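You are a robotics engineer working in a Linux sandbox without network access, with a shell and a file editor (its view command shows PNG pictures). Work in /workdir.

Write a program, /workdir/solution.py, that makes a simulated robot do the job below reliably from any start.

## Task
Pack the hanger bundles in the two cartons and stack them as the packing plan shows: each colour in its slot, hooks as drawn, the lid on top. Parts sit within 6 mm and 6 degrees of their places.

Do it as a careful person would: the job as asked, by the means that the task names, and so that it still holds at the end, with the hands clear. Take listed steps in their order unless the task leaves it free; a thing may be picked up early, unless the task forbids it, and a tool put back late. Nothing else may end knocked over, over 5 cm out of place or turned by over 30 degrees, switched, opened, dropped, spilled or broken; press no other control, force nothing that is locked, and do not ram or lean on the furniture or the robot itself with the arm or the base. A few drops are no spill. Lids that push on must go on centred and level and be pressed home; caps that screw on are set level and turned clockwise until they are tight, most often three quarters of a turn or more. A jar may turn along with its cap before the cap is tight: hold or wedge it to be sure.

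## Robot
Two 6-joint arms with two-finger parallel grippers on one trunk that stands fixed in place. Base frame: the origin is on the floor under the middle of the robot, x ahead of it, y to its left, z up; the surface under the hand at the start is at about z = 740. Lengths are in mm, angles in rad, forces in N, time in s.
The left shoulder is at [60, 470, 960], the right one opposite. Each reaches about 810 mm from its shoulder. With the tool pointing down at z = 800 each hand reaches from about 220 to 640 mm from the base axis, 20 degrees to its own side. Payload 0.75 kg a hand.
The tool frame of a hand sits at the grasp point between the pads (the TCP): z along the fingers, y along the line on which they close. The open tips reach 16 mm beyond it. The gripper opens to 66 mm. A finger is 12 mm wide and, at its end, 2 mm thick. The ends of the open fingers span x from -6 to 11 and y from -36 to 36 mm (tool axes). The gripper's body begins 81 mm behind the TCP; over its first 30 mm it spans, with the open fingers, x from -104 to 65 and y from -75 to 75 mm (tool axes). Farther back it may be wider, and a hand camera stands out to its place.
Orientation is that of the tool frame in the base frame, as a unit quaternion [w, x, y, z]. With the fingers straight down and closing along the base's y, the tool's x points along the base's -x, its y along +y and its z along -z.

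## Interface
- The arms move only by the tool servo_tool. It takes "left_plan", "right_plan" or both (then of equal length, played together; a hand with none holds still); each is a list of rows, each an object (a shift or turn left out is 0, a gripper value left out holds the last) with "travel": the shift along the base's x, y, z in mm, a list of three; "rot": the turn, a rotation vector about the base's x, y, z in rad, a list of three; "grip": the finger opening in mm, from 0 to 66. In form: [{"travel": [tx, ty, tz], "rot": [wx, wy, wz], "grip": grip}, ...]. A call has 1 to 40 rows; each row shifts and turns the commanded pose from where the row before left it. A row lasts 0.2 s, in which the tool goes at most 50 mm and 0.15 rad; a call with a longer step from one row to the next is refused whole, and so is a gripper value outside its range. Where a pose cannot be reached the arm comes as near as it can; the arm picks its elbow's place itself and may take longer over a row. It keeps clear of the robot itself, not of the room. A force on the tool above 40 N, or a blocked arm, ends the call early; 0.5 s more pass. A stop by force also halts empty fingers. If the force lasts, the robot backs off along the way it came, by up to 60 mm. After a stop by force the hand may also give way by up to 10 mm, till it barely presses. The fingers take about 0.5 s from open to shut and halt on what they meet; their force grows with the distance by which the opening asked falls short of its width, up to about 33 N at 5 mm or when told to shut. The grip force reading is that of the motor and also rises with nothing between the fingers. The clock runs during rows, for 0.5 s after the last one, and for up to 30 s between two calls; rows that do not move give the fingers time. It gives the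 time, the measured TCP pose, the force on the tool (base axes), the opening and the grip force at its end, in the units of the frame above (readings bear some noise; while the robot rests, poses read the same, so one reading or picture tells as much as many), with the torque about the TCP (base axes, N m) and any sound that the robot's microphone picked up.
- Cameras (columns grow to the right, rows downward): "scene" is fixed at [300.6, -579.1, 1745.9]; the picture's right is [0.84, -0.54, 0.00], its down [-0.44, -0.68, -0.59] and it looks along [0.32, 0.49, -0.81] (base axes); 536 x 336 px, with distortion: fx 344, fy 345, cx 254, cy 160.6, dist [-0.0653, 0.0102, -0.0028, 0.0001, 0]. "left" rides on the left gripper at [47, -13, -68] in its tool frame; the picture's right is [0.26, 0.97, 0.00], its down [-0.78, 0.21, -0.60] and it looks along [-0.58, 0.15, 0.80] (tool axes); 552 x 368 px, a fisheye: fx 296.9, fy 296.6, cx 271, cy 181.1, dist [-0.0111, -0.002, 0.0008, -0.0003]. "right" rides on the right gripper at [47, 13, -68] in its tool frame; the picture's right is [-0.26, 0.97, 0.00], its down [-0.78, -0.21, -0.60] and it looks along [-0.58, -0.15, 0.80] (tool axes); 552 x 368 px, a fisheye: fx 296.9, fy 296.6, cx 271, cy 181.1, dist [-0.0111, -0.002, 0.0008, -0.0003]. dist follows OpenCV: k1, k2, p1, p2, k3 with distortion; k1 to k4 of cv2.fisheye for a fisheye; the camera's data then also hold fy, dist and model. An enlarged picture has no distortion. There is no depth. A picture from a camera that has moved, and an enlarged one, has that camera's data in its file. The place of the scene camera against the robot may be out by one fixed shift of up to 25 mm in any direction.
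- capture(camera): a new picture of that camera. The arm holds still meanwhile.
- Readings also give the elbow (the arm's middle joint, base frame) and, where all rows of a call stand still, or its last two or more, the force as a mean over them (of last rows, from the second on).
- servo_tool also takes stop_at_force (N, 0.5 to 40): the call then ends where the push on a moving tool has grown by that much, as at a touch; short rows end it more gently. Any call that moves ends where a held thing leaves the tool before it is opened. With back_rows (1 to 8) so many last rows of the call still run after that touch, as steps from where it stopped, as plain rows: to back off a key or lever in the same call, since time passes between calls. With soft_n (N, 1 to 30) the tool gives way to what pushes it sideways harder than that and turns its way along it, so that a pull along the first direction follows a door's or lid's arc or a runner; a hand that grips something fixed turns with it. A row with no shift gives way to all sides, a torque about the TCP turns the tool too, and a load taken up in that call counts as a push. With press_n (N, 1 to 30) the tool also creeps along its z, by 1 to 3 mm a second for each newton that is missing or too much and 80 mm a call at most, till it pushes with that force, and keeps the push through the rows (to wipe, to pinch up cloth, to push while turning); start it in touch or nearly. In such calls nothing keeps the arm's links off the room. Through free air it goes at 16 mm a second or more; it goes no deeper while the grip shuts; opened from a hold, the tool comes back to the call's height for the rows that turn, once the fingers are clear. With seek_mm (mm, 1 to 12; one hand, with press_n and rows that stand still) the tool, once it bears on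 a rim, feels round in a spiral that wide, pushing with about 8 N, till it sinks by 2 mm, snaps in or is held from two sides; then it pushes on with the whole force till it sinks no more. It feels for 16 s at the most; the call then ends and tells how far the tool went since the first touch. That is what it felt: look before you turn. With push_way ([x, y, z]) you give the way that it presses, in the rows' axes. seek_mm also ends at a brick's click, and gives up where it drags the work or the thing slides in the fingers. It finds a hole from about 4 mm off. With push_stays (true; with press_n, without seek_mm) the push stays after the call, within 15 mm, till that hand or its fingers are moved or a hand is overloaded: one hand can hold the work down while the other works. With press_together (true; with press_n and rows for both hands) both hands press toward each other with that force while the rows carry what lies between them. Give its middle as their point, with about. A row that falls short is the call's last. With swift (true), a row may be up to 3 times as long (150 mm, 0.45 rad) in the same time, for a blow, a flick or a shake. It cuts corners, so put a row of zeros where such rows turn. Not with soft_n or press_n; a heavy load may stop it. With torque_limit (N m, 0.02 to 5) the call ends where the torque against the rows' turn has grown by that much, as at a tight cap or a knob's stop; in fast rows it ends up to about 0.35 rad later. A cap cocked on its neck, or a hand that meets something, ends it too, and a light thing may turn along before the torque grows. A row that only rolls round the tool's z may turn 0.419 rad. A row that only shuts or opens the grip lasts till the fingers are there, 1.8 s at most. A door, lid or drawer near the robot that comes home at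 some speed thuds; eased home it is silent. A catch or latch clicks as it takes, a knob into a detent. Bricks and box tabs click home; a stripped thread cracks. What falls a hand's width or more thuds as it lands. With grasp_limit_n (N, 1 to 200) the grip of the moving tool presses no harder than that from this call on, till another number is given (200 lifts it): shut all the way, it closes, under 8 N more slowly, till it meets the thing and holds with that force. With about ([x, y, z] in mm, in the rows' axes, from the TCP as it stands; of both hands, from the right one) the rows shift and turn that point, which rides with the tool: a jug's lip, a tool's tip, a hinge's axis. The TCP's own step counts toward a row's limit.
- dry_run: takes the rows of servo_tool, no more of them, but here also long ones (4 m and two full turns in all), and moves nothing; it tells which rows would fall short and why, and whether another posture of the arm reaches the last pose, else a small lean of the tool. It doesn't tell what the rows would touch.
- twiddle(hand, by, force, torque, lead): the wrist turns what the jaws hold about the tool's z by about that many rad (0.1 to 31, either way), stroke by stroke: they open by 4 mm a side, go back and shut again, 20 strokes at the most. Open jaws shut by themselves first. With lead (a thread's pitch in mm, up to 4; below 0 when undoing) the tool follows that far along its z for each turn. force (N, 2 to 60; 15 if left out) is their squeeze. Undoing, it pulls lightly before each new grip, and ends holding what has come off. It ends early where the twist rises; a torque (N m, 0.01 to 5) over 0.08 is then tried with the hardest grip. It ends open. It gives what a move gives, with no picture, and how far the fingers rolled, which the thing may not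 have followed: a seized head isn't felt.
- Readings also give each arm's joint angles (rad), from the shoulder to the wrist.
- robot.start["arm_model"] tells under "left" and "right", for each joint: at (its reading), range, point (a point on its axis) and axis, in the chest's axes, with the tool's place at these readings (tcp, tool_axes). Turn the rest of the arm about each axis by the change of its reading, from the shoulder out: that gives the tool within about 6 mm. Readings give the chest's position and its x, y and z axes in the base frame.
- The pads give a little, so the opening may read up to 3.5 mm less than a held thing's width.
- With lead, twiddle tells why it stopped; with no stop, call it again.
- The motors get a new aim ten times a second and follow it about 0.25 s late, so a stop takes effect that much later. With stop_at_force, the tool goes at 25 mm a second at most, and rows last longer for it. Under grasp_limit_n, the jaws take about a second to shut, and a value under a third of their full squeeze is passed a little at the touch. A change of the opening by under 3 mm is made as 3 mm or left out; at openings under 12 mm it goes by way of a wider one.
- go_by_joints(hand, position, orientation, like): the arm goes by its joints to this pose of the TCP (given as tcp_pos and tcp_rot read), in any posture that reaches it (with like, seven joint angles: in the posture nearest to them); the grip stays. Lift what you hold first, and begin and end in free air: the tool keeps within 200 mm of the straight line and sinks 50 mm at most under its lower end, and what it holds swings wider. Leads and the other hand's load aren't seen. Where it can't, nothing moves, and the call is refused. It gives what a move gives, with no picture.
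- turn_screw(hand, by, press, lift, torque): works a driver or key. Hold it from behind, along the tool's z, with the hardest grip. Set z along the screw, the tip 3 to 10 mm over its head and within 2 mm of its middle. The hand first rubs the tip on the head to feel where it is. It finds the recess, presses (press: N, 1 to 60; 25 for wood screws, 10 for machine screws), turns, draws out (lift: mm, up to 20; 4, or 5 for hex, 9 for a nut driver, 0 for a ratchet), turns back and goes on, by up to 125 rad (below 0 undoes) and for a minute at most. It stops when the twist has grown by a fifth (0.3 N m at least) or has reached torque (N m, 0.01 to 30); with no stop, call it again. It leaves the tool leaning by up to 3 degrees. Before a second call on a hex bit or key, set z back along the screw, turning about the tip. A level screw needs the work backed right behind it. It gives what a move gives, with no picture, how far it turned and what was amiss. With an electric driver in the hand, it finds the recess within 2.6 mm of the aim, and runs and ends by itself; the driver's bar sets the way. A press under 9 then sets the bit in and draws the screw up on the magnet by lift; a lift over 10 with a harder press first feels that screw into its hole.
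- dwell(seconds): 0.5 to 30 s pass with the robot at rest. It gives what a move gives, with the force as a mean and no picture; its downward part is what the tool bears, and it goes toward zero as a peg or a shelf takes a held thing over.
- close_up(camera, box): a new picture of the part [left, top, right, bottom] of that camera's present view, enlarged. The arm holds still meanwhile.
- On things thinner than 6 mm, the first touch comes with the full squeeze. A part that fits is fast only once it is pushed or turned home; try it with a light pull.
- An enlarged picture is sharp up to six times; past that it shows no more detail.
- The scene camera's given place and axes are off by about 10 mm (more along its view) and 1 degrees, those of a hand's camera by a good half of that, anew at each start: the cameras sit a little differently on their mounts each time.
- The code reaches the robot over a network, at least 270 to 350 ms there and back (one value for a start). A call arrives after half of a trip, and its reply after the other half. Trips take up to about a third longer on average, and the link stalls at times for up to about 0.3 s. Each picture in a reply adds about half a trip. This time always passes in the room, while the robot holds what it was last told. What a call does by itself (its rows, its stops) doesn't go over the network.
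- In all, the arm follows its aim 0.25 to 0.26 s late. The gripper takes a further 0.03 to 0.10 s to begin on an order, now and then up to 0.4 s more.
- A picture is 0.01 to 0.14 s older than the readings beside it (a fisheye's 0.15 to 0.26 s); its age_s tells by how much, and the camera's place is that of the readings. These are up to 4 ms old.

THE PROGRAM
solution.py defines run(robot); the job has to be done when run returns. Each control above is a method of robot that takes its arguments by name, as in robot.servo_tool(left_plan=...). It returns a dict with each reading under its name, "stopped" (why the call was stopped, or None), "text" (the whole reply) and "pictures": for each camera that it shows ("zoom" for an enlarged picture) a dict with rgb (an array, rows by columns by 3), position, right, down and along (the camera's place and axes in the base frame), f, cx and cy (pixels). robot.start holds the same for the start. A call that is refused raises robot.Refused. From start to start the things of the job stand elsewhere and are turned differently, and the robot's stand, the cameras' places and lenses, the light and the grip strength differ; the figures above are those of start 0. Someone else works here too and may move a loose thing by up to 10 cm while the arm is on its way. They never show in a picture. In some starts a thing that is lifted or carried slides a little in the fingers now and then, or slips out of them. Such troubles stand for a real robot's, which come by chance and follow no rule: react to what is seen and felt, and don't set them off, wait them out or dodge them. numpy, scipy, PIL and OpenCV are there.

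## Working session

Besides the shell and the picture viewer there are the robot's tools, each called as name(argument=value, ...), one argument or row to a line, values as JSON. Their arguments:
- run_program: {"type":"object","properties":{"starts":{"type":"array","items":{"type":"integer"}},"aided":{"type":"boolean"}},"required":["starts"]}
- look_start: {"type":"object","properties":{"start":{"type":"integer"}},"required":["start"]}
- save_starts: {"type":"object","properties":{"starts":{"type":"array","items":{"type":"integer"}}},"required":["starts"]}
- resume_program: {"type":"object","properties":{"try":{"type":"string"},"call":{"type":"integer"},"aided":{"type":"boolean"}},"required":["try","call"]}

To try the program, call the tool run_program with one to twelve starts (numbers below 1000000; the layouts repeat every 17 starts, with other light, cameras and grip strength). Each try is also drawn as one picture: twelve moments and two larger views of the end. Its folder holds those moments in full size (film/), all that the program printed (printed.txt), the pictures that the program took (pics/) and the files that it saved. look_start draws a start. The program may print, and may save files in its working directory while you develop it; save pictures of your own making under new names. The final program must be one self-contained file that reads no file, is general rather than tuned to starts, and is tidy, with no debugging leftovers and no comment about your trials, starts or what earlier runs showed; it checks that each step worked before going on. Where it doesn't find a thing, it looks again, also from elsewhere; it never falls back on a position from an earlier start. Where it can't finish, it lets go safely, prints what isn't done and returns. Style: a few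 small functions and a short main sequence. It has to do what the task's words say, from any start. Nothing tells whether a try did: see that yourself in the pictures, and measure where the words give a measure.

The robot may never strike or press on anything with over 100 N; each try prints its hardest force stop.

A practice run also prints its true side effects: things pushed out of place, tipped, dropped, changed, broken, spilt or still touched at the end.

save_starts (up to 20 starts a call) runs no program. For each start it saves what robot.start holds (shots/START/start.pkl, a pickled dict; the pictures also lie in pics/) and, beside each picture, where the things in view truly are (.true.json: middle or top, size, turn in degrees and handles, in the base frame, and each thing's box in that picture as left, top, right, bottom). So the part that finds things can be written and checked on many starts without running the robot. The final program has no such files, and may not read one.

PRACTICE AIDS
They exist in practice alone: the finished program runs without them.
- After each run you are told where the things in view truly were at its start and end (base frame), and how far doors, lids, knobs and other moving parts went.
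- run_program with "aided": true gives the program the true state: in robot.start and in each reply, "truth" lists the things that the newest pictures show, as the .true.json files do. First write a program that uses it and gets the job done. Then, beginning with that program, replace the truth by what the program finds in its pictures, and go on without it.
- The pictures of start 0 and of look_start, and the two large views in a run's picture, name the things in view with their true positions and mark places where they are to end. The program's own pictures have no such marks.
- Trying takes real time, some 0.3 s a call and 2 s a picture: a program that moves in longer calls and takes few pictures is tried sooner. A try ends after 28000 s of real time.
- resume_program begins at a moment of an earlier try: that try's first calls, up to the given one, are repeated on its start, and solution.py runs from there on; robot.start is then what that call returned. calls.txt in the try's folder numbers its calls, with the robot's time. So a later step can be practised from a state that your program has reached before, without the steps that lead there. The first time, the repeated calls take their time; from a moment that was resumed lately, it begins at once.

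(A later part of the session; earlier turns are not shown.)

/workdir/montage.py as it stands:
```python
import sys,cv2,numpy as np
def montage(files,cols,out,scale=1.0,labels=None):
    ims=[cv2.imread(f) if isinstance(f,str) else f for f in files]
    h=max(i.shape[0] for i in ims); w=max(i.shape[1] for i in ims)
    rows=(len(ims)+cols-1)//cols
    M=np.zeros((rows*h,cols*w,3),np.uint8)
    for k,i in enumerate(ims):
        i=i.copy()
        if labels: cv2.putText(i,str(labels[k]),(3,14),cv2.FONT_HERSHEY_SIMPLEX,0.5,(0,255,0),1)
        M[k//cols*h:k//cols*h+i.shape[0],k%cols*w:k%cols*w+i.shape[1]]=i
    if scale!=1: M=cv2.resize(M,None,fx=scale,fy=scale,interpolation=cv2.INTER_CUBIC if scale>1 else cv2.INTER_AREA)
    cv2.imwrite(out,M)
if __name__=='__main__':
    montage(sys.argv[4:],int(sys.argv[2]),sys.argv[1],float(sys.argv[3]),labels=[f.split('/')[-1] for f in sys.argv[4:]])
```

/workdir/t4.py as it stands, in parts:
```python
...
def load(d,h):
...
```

```bash
cd /workdir; ls; cat dev.py
```

```text
__pycache__
dev.py
finger.pkl
fit0.py
montage.py
ov.py
pics
runs
shots
solution.py
start0
t1.py
t2.py
t3.py
t4.py
t5.py
t6.py
v
import numpy as np, pickle, time, json
from scipy.spatial.transform import Rotation as Rot
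np.set_printoptions(precision=2,suppress=True,linewidth=170)
def q2R(q): return Rot.from_quat([q[1],q[2],q[3],q[0]]).as_matrix()
def rz(a): c,s=np.cos(a),np.sin(a); return np.array([[c,-s,0],[s,c,0],[0,0,1.]])
def ry(a): c,s=np.cos(a),np.sin(a); return np.array([[c,0,s],[0,1.,0],[-s,0,c]])
def rx(a): c,s=np.cos(a),np.sin(a); return np.array([[1.,0,0],[0,c,-s],[0,s,c]])
def rv(R): return Rot.from_matrix(R).as_rotvec()
def Rv(w): return Rot.from_rotvec(w).as_matrix()
D=np.radians
def down(yaw,tilt=0,roll=0): return rz(D(yaw))@ry(-D(tilt))@rx(D(roll))@np.diag([-1.,1,-1])
SG={'right':1,'left':-1}
def shoulder(h): return np.array([60,-470*SG[h],960.])
def fk(h,q):
    s=SG[h]; R=rz(s*q[0])@ry(q[1]); p=shoulder(h)+R@[59.55,0,300]
    R=R@ry(q[2]); p=p+R[:,2]*300
    R=R@rz(s*q[3])@ry(q[4])@rz(s*q[5]); return p+R[:,2]*199.75,R
def ik(h,p,R):
    s=SG[h]; w=np.asarray(p)-R[:,2]*199.75-shoulder(h)
    a=np.arctan2(w[1],w[0]); r=np.hypot(w[0],w[1]); L1=np.hypot(59.55,300); b=np.arctan2(59.55,300)
    d=np.linalg.norm(w); c=(d*d-L1*L1-300**2)/(2*L1*300)
    if abs(c)>1.03: return None
    c=min(c,1.)
    e=np.arccos(c); q1=np.arctan2(r,w[2])-np.arctan2(300*np.sin(e),L1+300*c)-b; q2=e+b
    M=(rz(a)@ry(q1+q2)).T@R
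    return np.array([s*a,q1,q2,s*np.arctan2(M[1,2],M[0,2]),np.arccos(np.clip(M[2,2],-1,1)),s*np.arctan2(M[2,1],-M[2,0])])
def jq(r,h): return np.delete(np.array(r[h+'_joint angles']),2)
class Arm:
    def __init__(s,robot,h,log):
        s.r=robot;s.h=h;s.p=np.array(robot.start[h+'_tcp_pos']);s.R=q2R(robot.start[h+'_tcp_rot']);s.log=log;s.last=robot.start
    def go(s,p,R=None,grip=None,v=40,wait=0,**kw):
        R=s.R if R is None else R
        d=np.array(p)-s.p; w=rv(R@s.R.T)
        n=max(1,int(np.ceil(max(np.linalg.norm(d)/v,np.linalg.norm(w)/0.14))))
        rows=[{'travel':list(d/n),'rot':list(w/n)} for _ in range(n)]+[{} for _ in range(wait)]
        if grip is not None: rows[0]['grip']=grip
        r=s.r.servo_tool(**{s.h+'_plan':rows},**kw)
        s.p=np.array(p,float);s.R=R;s.last=r
        s.log.append(dict(kind='go',h=s.h,p=s.p,R=R,r=r))
        return r
    def snap(s,cam=None,tag=''):
        r=s.r.capture(camera=cam or s.h); s.log.append(dict(kind='pic',h=s.h,cam=cam or s.h,r=r,last=s.last,tag=tag)); return r
    def zoom(s,box,cam=None,tag=''):
        r=s.r.close_up(camera=cam or s.h,box=[float(b) for b in box]); s.log.append(dict(kind='zoom',h=s.h,cam=cam or s.h,r=r,last=s.last,tag=tag)); return r
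    def scene_zoom(s,P,size,tag=''):
        c=s.r.start['pictures']['scene']; u=project(c,np.array([P]))[0]; w=size*c['f']/np.linalg.norm(P-c['position'])/2
        H,W=c['rgb'].shape[:2]
        return s.zoom([max(0,u[0]-w),max(0,u[1]-w*.62),min(W,u[0]+w),min(H,u[1]+w*.62)],'scene',tag)
def project(c,P):
    X=(np.asarray(P,float)-c['position'])@np.array([c['right'],c['down'],c['along']]).T
    m=c.get('model'); k=c.get('dist')
    if m=='fisheye':
        r=np.hypot(X[:,0],X[:,1])+1e-9; t=np.arctan2(r,X[:,2]); t2=t*t
        s=t*(1+t2*(k[0]+t2*(k[1]+t2*(k[2]+t2*k[3]))))/r; x,y=X[:,0]*s,X[:,1]*s
    else:
        x,y=X[:,0]/X[:,2],X[:,1]/X[:,2]
        if m=='radial':
            r2=x*x+y*y; g=1+r2*(k[0]+r2*(k[1]+r2*k[4]))
            x,y=x*g+2*k[2]*x*y+k[3]*(r2+2*x*x),y*g+k[2]*(r2+2*y*y)+2*k[3]*x*y
    return np.c_[c['f']*x+c['cx'],c.get('fy',c['f'])*y+c['cy']]
```

```bash
cd /workdir; cat fit0.py; cat t4.py; cat t5.py; cat t6.py
```

```text
from dev import *
import cv2
def seg(a,b,inward,ch,step=6,trim=4):
    a,b=np.array(a,float),np.array(b,float); L=np.linalg.norm(b-a); t=(b-a)/L
    s=np.linspace(trim,L-trim,max(2,int(L/step)))
    return np.c_[a+s[:,None]*t,np.tile(t,(len(s),1)),np.tile(inward,(len(s),1)),np.full(len(s),ch)]
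def carton_model(a=139,b=92,H=152,t=4,z0=0):
    E=[]
    for s in (-1,1):
        E+=[seg((-a,s*b,H),(a,s*b,H),(0,-s,0),0),seg((s*a,-b,H),(s*a,b,H),(-s,0,0),0)]
        E+=[seg((-a+t,s*(b-t),H),(a-t,s*(b-t),H),(0,s,0),0),seg((s*(a-t),-b+t,H),(s*(a-t),b-t,H),(s,0,0),0)]
        E+=[seg((-a,s*b,z0),(a,s*b,z0),(0,0,1),1),seg((s*a,-b,z0),(s*a,b,z0),(0,0,1),1)]
        for u in (-1,1): E.append(seg((s*a,u*b,z0),(s*a,u*b,H),(-s,-u,0),1))
    B=[((0,s*(b-t/2),H/2),(a,t/2,H/2)) for s in (-1,1)]+[((s*(a-t/2),0,H/2),(t/2,b,H/2)) for s in (-1,1)]
    ids=np.concatenate([np.full(len(e),i) for i,e in enumerate(E)])
    return np.vstack(E),np.array(B),ids
def lid_model(a=145,b=98,H=20):
    E=[]
    for s in (-1,1):
        E+=[seg((-a,s*b,H),(a,s*b,H),(0,-s,0),0),seg((s*a,-b,H),(s*a,b,H),(-s,0,0),0)]
    ids=np.concatenate([np.full(len(e),i) for i,e in enumerate(E)])
    return np.vstack(E),np.array([((0,0,H/2),(a,b,H/2))]),ids
def hidden(P,eye,boxes,R,p):
    o=(eye-p)@R; d=(P-p)@R-o
    d=np.where(abs(d)<1e-9,1e-9,d)[:,None]
    t1=(boxes[:,0]-boxes[:,1]+.3-o)/d; t2=(boxes[:,0]+boxes[:,1]-.3-o)/d
    lo=np.minimum(t1,t2).max(2); hi=np.maximum(t1,t2).min(2)
    return ((lo<hi)&(lo<.999)&(hi>0)).any(1)
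def chans(rgb):
    f=cv2.GaussianBlur(rgb.astype(np.float32),(0,0),.7); s=np.percentile(f[...,0],90)
    return np.dstack([(f[...,0]-.6*f[...,2])/s,(f[...,0]-f[...,2])/(f[...,0]+f[...,2]+.1*s),f.max(2)/s])
def moved(c,x):
    c=dict(c); R=Rv(x[3:])
    c['position']=c['position']+x[:3]
    for k in ('right','down','along'): c[k]=R@c[k]
    return c
def points(c,objs):
    out=[]
    for k,(m,R,p) in enumerate(objs):
        E=m[0]; P=E[:,:3]@R.T+p; T=E[:,3:6]@R.T; S=E[:,6:9]@R.T
        ok=(P-c['position'])@c['along']>20
        for m2,R2,p2 in objs: ok&=~hidden(P,c['position'],m2[1],R2,p2)
        u=project(c,P); t=project(c,P+T*.5)-u; t/=np.linalg.norm(t,axis=1)[:,None]+1e-9
        n=np.c_[-t[:,1],t[:,0]]; sg=((project(c,P+S*.5)-u)*n).sum(1); n*=np.sign(sg)[:,None]
        H,W=c['rgb'].shape[:2]
        ok&=(u[:,0]>3)&(u[:,0]<W-4)&(u[:,1]>3)&(u[:,1]<H-4)
        out.append(np.c_[P,u,n,E[:,9],np.full(len(P),k),np.arange(len(P))][ok])
    return np.vstack(out)
def search(F,A,rng):
    s=np.arange(-rng-1,rng+1.01,.5); U=A[:,None,3:5]+s[None,:,None]*A[:,None,5:7]
    V=cv2.remap(F,U[...,0].astype(np.float32),U[...,1].astype(np.float32),cv2.INTER_LINEAR,borderMode=cv2.BORDER_REPLICATE)
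    i=np.arange(len(A)); v=V[i,:,A[:,7].astype(int)]; g=v[:,2:]-v[:,:-2]; s=s[1:-1]
    dark=V[...,2]<.22
    pk=(g[:,1:-1]>=g[:,:-2])&(g[:,1:-1]>g[:,2:])&(g[:,1:-1]>.025)
    sc=np.where(pk,np.minimum(g[:,1:-1],.12)*np.exp(-.5*(s[1:-1]/(rng*.7))**2),0); j=sc.argmax(1)+1
    a,b,c=g[i,j-1],g[i,j],g[i,j+1]; d=s[j]+.25*(a-c)/(a-2*b+c-1e-9)
    good=(sc.max(1)>0)&~dark[i,np.clip(j-4,0,len(s))]&~dark[i,np.clip(j+6,0,len(s))]
    return d,good
def refine(c,F,objs,x,ranges=(12,8,6,4,3,2,2)):
    for rng in ranges:
        cc=moved(c,x); A=points(cc,objs)
        if len(A)<20: return x,0,None,None
        d,g=search(F,A,rng); A=A[g]; tgt=A[:,3:5]+d[g,None]*A[:,5:7]
        if len(A)<20: return x,0,None,None
        res=lambda x:((project(moved(c,x),A[:,:3])-tgt)*A[:,5:7]).sum(1)
        for it in range(4):
            r=res(x); J=np.array([(res(x+e*h)-r)/h for e,h in zip(np.eye(6),[.01]*3+[1e-4]*3)]).T
            w=1/(1+(r/(rng*.25))**2)**2; Pm=np.diag([1/15**2]*3+[1/.1**2]*3)*rng**2/2
            Hs=J.T@(J*w[:,None])+Pm
            x=x-np.linalg.solve(Hs,J.T@(w*r)+Pm@x)
    r=res(x)
    return x,(abs(r)<.8).sum(),np.c_[A,tgt,r],np.linalg.inv(Hs)*.5
def fit_view(c,objs):
    F=chans(c['rgb']); G=cv2.GaussianBlur(F,(0,0),1.5); gx,gy=cv2.Sobel(G,-1,1,0)/8,cv2.Sobel(G,-1,0,1)/8
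    A=points(c,objs)[::3]; ax=np.array([c['right'],c['down'],c['along']]); cand=[]
    if len(A)<10: return np.zeros(6),0,None,None
    H,W=F.shape[:2]; ch=A[:,7].astype(int)
    for a in np.arange(-7,7.1,.7):
        for b in np.arange(-7,7.1,.7):
            for e in (-4,-2,0,2,4):
                x=np.r_[0,0,0,D([a,b,e])@ax]; u=np.round(project(moved(c,x),A[:,:3])).astype(int); u=np.clip(u,0,[W-1,H-1])
                v=gx[u[:,1],u[:,0],ch]*A[:,5]+gy[u[:,1],u[:,0],ch]*A[:,6]
                cand.append((np.clip(v,0,.03).sum(),x))
    cand.sort(key=lambda t:-t[0]); best=[]
    for s,x in cand:
        if all(np.linalg.norm(x-y)>D(2) for y in best): best.append(x)
        if len(best)==5: break
    return max((refine(c,F,objs,x) for x in best),key=lambda t:t[1])
def show(c,M,k=1):
    im=cv2.resize(cv2.cvtColor(c['rgb'],cv2.COLOR_RGB2BGR),None,fx=k,fy=k,interpolation=cv2.INTER_CUBIC)
    if M is not None:
        for m in M: cv2.circle(im,tuple(np.round((m[10:12]+.5)*k-.5).astype(int)),1,(0,255,0) if abs(m[12])<.8 else (0,0,255),-1)
    return im
from fit0 import *
from scipy.optimize import least_squares
import sys
def chain(h,q,dl=np.zeros(5)):
    s=SG[h]; p=shoulder(h); O=[p];A=[np.array([0,0,s*1.])]
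    R=rz(s*q[0]); O.append(p);A.append(R[:,1]); R=R@ry(q[1]); p=p+R@[59.55+dl[0],dl[4],300+dl[1]]
    O.append(p);A.append(R[:,1]); R=R@ry(q[2]); O.append(p);A.append(s*R[:,2]); p=p+R[:,2]*(300+dl[2])
    R=R@rz(s*q[3]); O.append(p);A.append(R[:,1]); R=R@ry(q[4]); O.append(p);A.append(s*R[:,2]); R=R@rz(s*q[5])
    return p+R[:,2]*(199.75+dl[3]),R,np.array(O),np.array(A)
def grav(h,q):
    p,R,O,A=chain(h,q)
    ms=[(1,.79,O[1]+(O[2]-O[1])*.68),(2,.32,O[2]+(O[4]-O[2])*.35),(3,.41,O[2]+(O[4]-O[2])*.84),(4,.115,O[4]+R[:,2]*47),(5,.85,p+R@[-12,0,-107])]
    t=np.zeros(6)
    for k,m,c in ms:
        for j in range(k+1): t[j]+=np.cross(c-O[j],[0,0,-9.81*m])@A[j]/1000
    return t
groups=dict(off=6,cam=6,grav=6,base=6,link=5,sgn=6,back=6,gain=6)
def pred(o,P):
    h=o['h'];q=o['q']
    qq=q+D(P['off']+P['grav']*o['g']+P['sgn']*np.tanh(o['g']/.05)+P['back']*o['dir']+P['gain']*(q-o['qm']))
    p,R,_,_=chain(h,qq,P['link'])
    Rb=Rv(D(P['base'][3:])); p=shoulder(h)+Rb@(p-shoulder(h))+P['base'][:3]; R=Rb@R
    return p+R@(o['cp']+P['cam'][:3]),R@Rv(D(P['cam'][3:]))@o['cR']
def load(d,h):
    out=[o for o in pickle.load(open(d+'/fits2.pkl','rb')) if o['h']==h]
    prev=out[0]['q']
    for o in out:
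        c=o['c'];p,R=np.array(o['last'][h+'_tcp_pos']),q2R(o['last'][h+'_tcp_rot']);Rc=np.array([c['right'],c['down'],c['along']]).T
        p,R=fk(h,o['q'])
        o['cp']=R.T@(c['position']-p);o['cR']=R.T@Rc;o['g']=grav(h,o['q']);o['dir']=np.sign(o['q']-prev);prev=o['q']
        o['tp']=c['position']+o['x'][:3];o['tR']=Rv(o['x'][3:])@Rc;o['qm']=np.mean([a['q'] for a in out],0)
    return out
def solve(out,use,verbose=True):
    def unpack(x):
        P={k:np.zeros(n) for k,n in groups.items()};i=0
        for k in use: P[k]=x[i:i+groups[k]];i+=groups[k]
        return P
    def err(x):
        P=unpack(x);e=[]
        for o in out:
            p,R=pred(o,P);e.append(np.r_[p-o['tp'],np.degrees(rv(R@o['tR'].T))])
        return np.array(e)
    n=sum(groups[k] for k in use)
    s=least_squares(lambda x:np.r_[(err(x)/[1,1,1,.2,.2,.2]).ravel(),x/10],np.zeros(n),loss='soft_l1')
    e=err(s.x)
    print(use,'mad',np.median(abs(e),0)*1.48)
    if verbose:
        for k in use: print('     ',k,unpack(s.x)[k])
    return e
if __name__=='__main__':
  for d in ('runs/007_start14','runs/007_start2'):
    for h in ('left','right'):
        out=load(d,h);print(d,h,np.mean([o['cp'] for o in out],0),np.std([o['cp'] for o in out],0))
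        solve(out,['off','cam'],False);solve(out,['off','cam','grav'],False);solve(out,['off','cam','grav','base','link'],False);solve(out,list(groups))
from t4 import *
for d in ('runs/007_start14','runs/007_start2'):
  log=pickle.load(open(d+'/log.pkl','rb'))
  for h in ('left','right'):
    L=[l for l in log if l['kind']=='go' and l['h']==h]
    Q=np.array([jq(l['r'],h) for l in L]);G=np.array([grav(h,q) for q in Q])
    dirs=[]
    for a,b in zip(L[:-1],L[1:]):
        w=rv(b['R']@a['R'].T); t=.85
        dq=ik(h,b['p'],b['R'])-ik(h,a['p']+t*(b['p']-a['p']),Rv(t*w)@a['R']); dirs.append(np.tanh(dq/D(.5)))
    S=np.array(dirs);L=L[1:];Q=Q[1:];G=G[1:]
    k=Q[:,2]>D(35);L=[l for l,a in zip(L,k) if a];Q=Q[k];G=G[k];S=S[k]
    def res(x):
        QC=np.array([ik(h,l['p']+x[:3],l['R']@Rv(D(x[3:6]))) for l in L])
        return np.degrees(Q-QC)-x[6:12]-x[12:18]*S-x[18:24]*G
    print(d,h,'raw std',res(np.zeros(24)).std(0))
    s=least_squares(lambda x:np.r_[res(x).ravel()/.2,x/5],np.zeros(24),loss='soft_l1');x=s.x
    print('  dp',x[:3],'dR',x[3:6],'\n  bias',x[6:12],'\n  hyst',x[12:18],'\n  grav',x[18:24],'\n  std',res(x).std(0),'Gmean',G.mean(0))
    st=pickle.load(open(f"shots/{d.split('start')[1]}/start.pkl",'rb')); print('  g0',grav(h,jq(st,h)))
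from fit0 import *
from scipy.optimize import least_squares
from montage import montage
def nominal_mount(h):
    s=SG[h]; R=np.array([[-.26*s,.97,0],[-.78,-.21*s,-.6],[-.58,-.15*s,.8]]).T; u,_,v=np.linalg.svd(R); return np.array([47,13*s,-68.]),u@v
V=[]
for st in range(17):
    s=pickle.load(open(f'shots/{st}/start.pkl','rb'))
    for h in SG: V.append((st,h,s['pictures'][h],s[h+'_width']))
for d,st in (('008_start14',14),('005_start6',6)):
    for l in pickle.load(open(f'runs/{d}/log.pkl','rb')):
        if l['kind']=='pic' and l['last'][l['h']+'_width']>5: V.append((st,l['h'],l['r']['pictures'][l['h']],l['last'][l['h']+'_width']))
keys=sorted({v[:2] for v in V})
def cam(c,h,m):
    p,R=nominal_mount(h); R=Rv(D(m[3:]))@R; c=dict(c); c['position']=p+m[:3]; c['right'],c['down'],c['along']=R.T; return c
def model(g,w):
    P=[];T=[];S=[]
    t=np.linspace(3,36,16)[:,None]; t2=np.linspace(2,44,20)[:,None]; t3=np.linspace(-2.2,5.2,8)[:,None]
    for s in (-1,1):
        m=np.array([1,s,1.])
        for p0,dv,tt,ins in (((g[0],g[1],16),(g[2],g[3],-1),t,(-1,-1,-1)),((g[4],g[5],16),(g[6],g[7],-1),t2,(1,1,-1)),((0,g[8],g[9]),(1,g[10],g[11]),t3,(0,1,-1))):
            P.append((np.array(p0)+[0,w/2,0]+tt*dv)*m);T.append(np.tile(np.array(dv)*m,(len(tt),1)));S.append(np.tile(np.array(ins)*m,(len(tt),1)))
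    return np.vstack(P),np.vstack(T),np.vstack(S)
def pts(c,g,w):
    P,T,S=model(g,w);u=project(c,P);t=project(c,P+.1*T)-u;t/=np.linalg.norm(t,axis=1)[:,None];n=np.c_[-t[:,1],t[:,0]]
    cen=np.vstack([np.tile(u[:44].mean(0),(44,1)),np.tile(u[44:].mean(0),(44,1))])
    n*=np.sign(((u-cen)*n).sum(1))[:,None];return u,n
g=np.array([8.7,1.8,.2,.42,-2.4,0,-.354,.098,0,16,0,0.])
F=[np.log(cv2.GaussianBlur(v[2]['rgb'].astype(np.float32).max(2),(0,0),.7)+60) for v in V]
M={}
for k in keys:
    i=[j for j,v in enumerate(V) if v[:2]==k][0];v=V[i];G=cv2.GaussianBlur(F[i],(0,0),2);gx,gy=cv2.Sobel(G,-1,1,0),cv2.Sobel(G,-1,0,1);best=(-1,0)
    _,n=pts(cam(v[2],v[1],np.zeros(6)),g,v[3]);P=model(g,v[3])[0]
    for x in np.arange(-20,21,1.5):
      for y in np.arange(-12,13,1.5):
        for z in np.arange(-14,15,2):
            m=np.array([x,y,z,0,0,0]);u=np.clip(project(cam(v[2],v[1],m),P).round().astype(int),0,[551,367]) if 0 else None
            c=cam(v[2],v[1],np.zeros(6)) if (x,y,z)==(-20,-12,-14) else c
            u=np.clip(project(c,P-m[:3]).round().astype(int),0,[551,367])
            s=np.clip(gx[u[:,1],u[:,0]]*n[:,0]+gy[u[:,1],u[:,0]]*n[:,1],0,.6).sum()
            if s>best[0]:best=(s,m)
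    M[k]=best[1]
x=np.r_[g,np.concatenate([M[k] for k in keys])];g0=g.copy()
from scipy.sparse import lil_matrix
for rng in (14,14,14,14,10,10,10,8,8,6,6,4,3,2):
    O=[]
    for v,f in zip(V,F):
        j=12+6*keys.index(v[:2]);u,n=pts(cam(v[2],v[1],x[j:j+6]),x[:12],v[3]);s=np.arange(-rng,rng+.1,.5);U=(u[:,None]+s[None,:,None]*n[:,None]).astype(np.float32)
        p=np.exp(cv2.remap(f,U[...,0],U[...,1],cv2.INTER_LINEAR));gr=p[:,2:]-p[:,:-2];gg=gr*(p[:,:-2]<170)
        k=np.clip(gg.argmax(1),1,gr.shape[1]-2);i=np.arange(len(u));a,b,c=gr[i,k-1],gr[i,k],gr[i,k+1]
        ok=(b>10)&(b>=a)&(b>=c);d=s[k+1]+.25*(a-c)/(a-2*b+c-1e-6);O.append((j,ok,(u+d[:,None]*n)[ok],n[ok]))
    for it in range(3):
        H=np.diag(1/np.r_[[3,3,1,1,3,3,1,1,3,.01,1,1],np.tile([6,6,6,.6,.6,.6],len(keys))]**2);b=H@(x-np.r_[g0,np.zeros(6*len(keys))]);rr=[]
        for v,(j,ok,t,n) in zip(V,O):
            idx=np.r_[0:12,j:j+6];f=lambda y:((project(cam(v[2],v[1],y[12:]),model(y[:12],v[3])[0][ok])-t)*n).sum(1)
            y=x[idx];r=f(y);J=np.array([(f(y+e*1e-3)-r)/1e-3 for e in np.eye(18)]).T;w=1/(1+(r/(rng*.25))**2)**2/rng**2*4
            H[np.ix_(idx,idx)]+=J.T@(J*w[:,None]);b[idx]+=J.T@(w*r);rr.append(r)
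        x=x-np.linalg.solve(H,b)
    print(rng,np.median(abs(np.concatenate(rr))),x[:12].round(3).tolist())
m=x[12:].reshape(-1,6)
for h in SG: k=[i for i,a in enumerate(keys) if a[1]==h];print(h,m[k].mean(0),m[k].std(0))
for k,a in zip(keys,m):
    if k[0] in (2,14,6): print(k,a)
pickle.dump((x[:12],dict(zip(keys,m))),open('finger.pkl','wb'))
ims=[]
for i in (0,3,10,15,35,37,38,42,44):
    v=V[i];j=12+6*keys.index(v[:2]);u,n=pts(cam(v[2],v[1],x[j:j+6]),x[:12],v[3]);im=v[2]['rgb'][...,::-1].copy()
    for a in u: cv2.circle(im,tuple(a.round().astype(int)),1,(0,255,0),-1)
    ims.append(im[80:330,40:520])
montage(ims,3,'v/a.png')
```

View /workdir/start0/pics/000_scene.png

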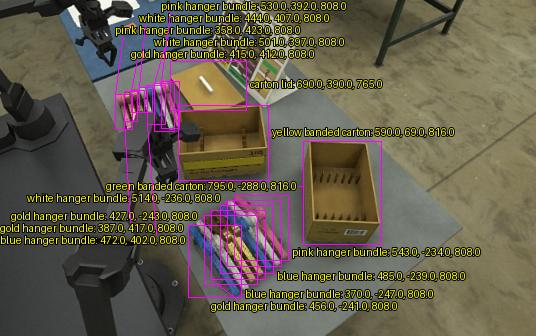

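```bash
cd /workdir; cat > lay.py <<'E'
import json,glob,numpy as np
def layout(s):
    T={}
    for f in sorted(glob.glob(f'/workdir/shots/{s}/**/*.true.json',recursive=True)):
        d=json.load(open(f))
        for t in (d if isinstance(d,list) else d.get('things',d)):
            T[(t['name'],tuple(np.round(t.get('centre',t.get('middle')))))]=t
    return list(T.values())
if __name__=='__main__':
    print(open(sorted(glob.glob('/workdir/shots/0/**/*.true.json',recursive=True))[0]).read()[:700])
    for s in range(17):
        L=layout(s); o=f'{s:2d} '
        for n in ('yellow','green','lid'):
            t=[t for t in L if n in t['name']]
            o+=f"{n[0]}:"+(f"({t[0]['centre'][0]:4.0f},{t[0]['centre'][1]:5.0f},{t[0]['yaw']:5.0f}) " if t else '?')
        for sg in (1,-1):
            b=sorted([t for t in L if 'bundle' in t['name'] and t['centre'][1]*sg>0],key=lambda t:t['centre'][0])
            o+=f" | {'L' if sg>0 else 'R'} ({b[0]['centre'][0]:.0f},{b[0]['centre'][1]:.0f})-({b[-1]['centre'][0]:.0f},{b[-1]['centre'][1]:.0f}) y{b[0]['yaw']:.0f}"
        print(o)
E
python3 lay.py; ls runs runs/005_start6/pics | head -80; ls v
```

```text
{"time_s": 0.0, "things": [{"name": "yellow banded carton", "centre": [590.0, 69.0, 816.0], "size": [278.0, 184.0, 152.0], "yaw": -27.0, "tilt": 0, "foot_top_z": [740.0, 892.0], "box": [-6, 0, 175, 147]}, {"name": "green banded carton", "centre": [795.0, -288.0, 816.0], "size": [278.0, 184.0, 152.0], "yaw": 55.0, "tilt": 0, "foot_top_z": [740.0, 892.0], "box": [-60, 95, -5, 158]}, {"name": "carton lid", "centre": [690.0, 390.0, 765.0], "size": [290.0, 196.0, 50.0], "yaw": -90.0, "tilt": 0, "foot_top_z": [740.0, 790.0], "box": [165, 132, 336, 243]}, {"name": "gold hanger bundle", "centre": [427.0, -243.0, 808.0], "size": [260.0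, 17.0, 127.0], "yaw": -86.0, "tilt": 0, "foot_top_z": [744.0, 871
 0 y:( 590,   69,  -27) g:( 795, -288,   55) l:( 690,  390,  -90)  | L (358,423)-(530,392) y-100 | R (370,-247)-(543,-234) y-86
 1 y:( 410,  -49,    1) g:( 675, -346,   66) l:( 646,  253,  -95)  | L (306,238)-(479,223) y-95 | R (294,-349)-(468,-352) y-91
 2 y:( 460,   22,  168) g:( 752, -280,  154) l:( 589,  387,  -91)  | L (253,388)-(426,414) y-82 | R (293,-293)-(467,-294) y-90
 3 y:( 456,   11, -171) g:( 616, -340, -103) l:( 604,  307,  -96)  | L (261,337)-(432,306) y-100 | R (262,-326)-(436,-310) y-85
 4 y:( 584,  103,   -2) g:( 753, -178,  -77) l:( 703,  407,  -82)  | L (359,374)-(533,361) y-94 | R (373,-258)-(545,-238) y-83
 5 y:( 484,  -94,  -21) g:( 687, -405,  172) l:( 586,  222,  -87)  | L (269,203)-(443,205) y-89 | R (311,-381)-(485,-379) y-89
 6 y:( 537,  116,  -14) g:( 755, -236,  -59) l:( 705,  433,  -91)  | L (370,422)-(543,400) y-97 | R (351,-189)-(524,-208) y-96
 7 y:( 660, -105,   11) g:( 688, -475, -145) l:( 597,  217,  -91)  | L (262,148)-(434,177) y-80 | R (258,-269)-(431,-286) y-96
 8 y:( 412,  -53,  -73) g:( 756, -164,  -84) l:( 599,  335,  -79)  | L (249,308)-(422,288) y-96 | R (305,-380)-(477,-404) y-98
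 9 y:( 572,  -22, -165) g:( 705, -400,  -81) l:( 694,  310,  -91)  | L (361,281)-(534,264) y-96 | R (364,-296)-(538,-303) y-92
10 y:( 601,  156, -177) g:( 650, -288, -113) l:( 574,  460,  -89)  | L (259,418)-(433,416) y-91 | R (281,-169)-(453,-193) y-98
11 y:( 497,   29,  169) g:( 777, -282,  -97) l:( 632,  383,  -90)  | L (312,350)-(486,359) y-87 | R (289,-347)-(463,-345) y-89
12 y:( 566,  101,   80) g:( 668, -238,  -60) l:( 606,  447,  -84)  | L (270,397)-(443,416) y-84 | R (288,-225)-(461,-250) y-98
13 y:( 583,  -12, -174) g:( 780, -329,   30) l:( 641,  287,  -90)  | L (324,301)-(498,295) y-92 | R (353,-341)-(526,-323) y-84
14 y:( 517,   49,   -5) g:( 706, -291,  129) l:( 648,  386,  -88)  | L (317,414)-(489,394) y-97 | R (312,-295)-(486,-308) y-94
15 y:( 424,  -28,  -36) g:( 626, -378,  -92) l:( 597,  305,  -91)  | L (264,285)-(435,315) y-80 | R (249,-337)-(423,-336) y-90
16 y:( 517,   75,    5) g:( 775, -243,  -88) l:( 640,  412,  -88)  | L (295,471)-(468,465) y-92 | R (333,-242)-(507,-237) y-88
runs:
002_start1
003_start6
004_start6
005_start6
006_start6
007_start14
007_start2
008_start14

runs/005_start6/pics:
000_left.json
000_left.png
000_right.json
000_right.png
000_scene.json
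000_scene.png
002_right.json
002_right.png
005_right.json
005_right.png
007_right.json
007_right.png
009_right.json
009_right.png
012_right.json
012_right.png
015_right.json
015_right.png
017_right.json
017_right.png
020_right.json
020_right.png
022_right.json
022_right.png
025_left.json
025_left.png
026_zoom.json
026_zoom.png
028_left.json
028_left.png
030_zoom.json
030_zoom.png
032_left.json
032_left.png
033_zoom.json
033_zoom.png
036_left.json
036_left.png
037_zoom.json
037_zoom.png
039_left.json
039_left.png
042_left.json
042_left.png
044_left.json
044_left.png
047_left.json
047_left.png
049_left.json
049_left.png
052_left.json
052_left.png
a.png
b.png
c.png
```

```bash
cd /workdir; P=runs/005_start6/pics; python3 montage.py v/a.png 3 1 $P/002_right.png $P/005_right.png $P/007_right.png $P/009_right.png $P/012_right.png $P/015_right.png $P/017_right.png $P/020_right.png $P/022_right.png;  python3 montage.py v/b.png 3 1 $P/025_left.png $P/028_left.png $P/032_left.png $P/036_left.png $P/039_left.png $P/042_left.png $P/044_left.png $P/047_left.png $P/049_left.png; python3 montage.py v/c.png 2 1.3 $P/026_zoom.png $P/030_zoom.png $P/033_zoom.png $P/037_zoom.png
```

```text
(no output)
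```

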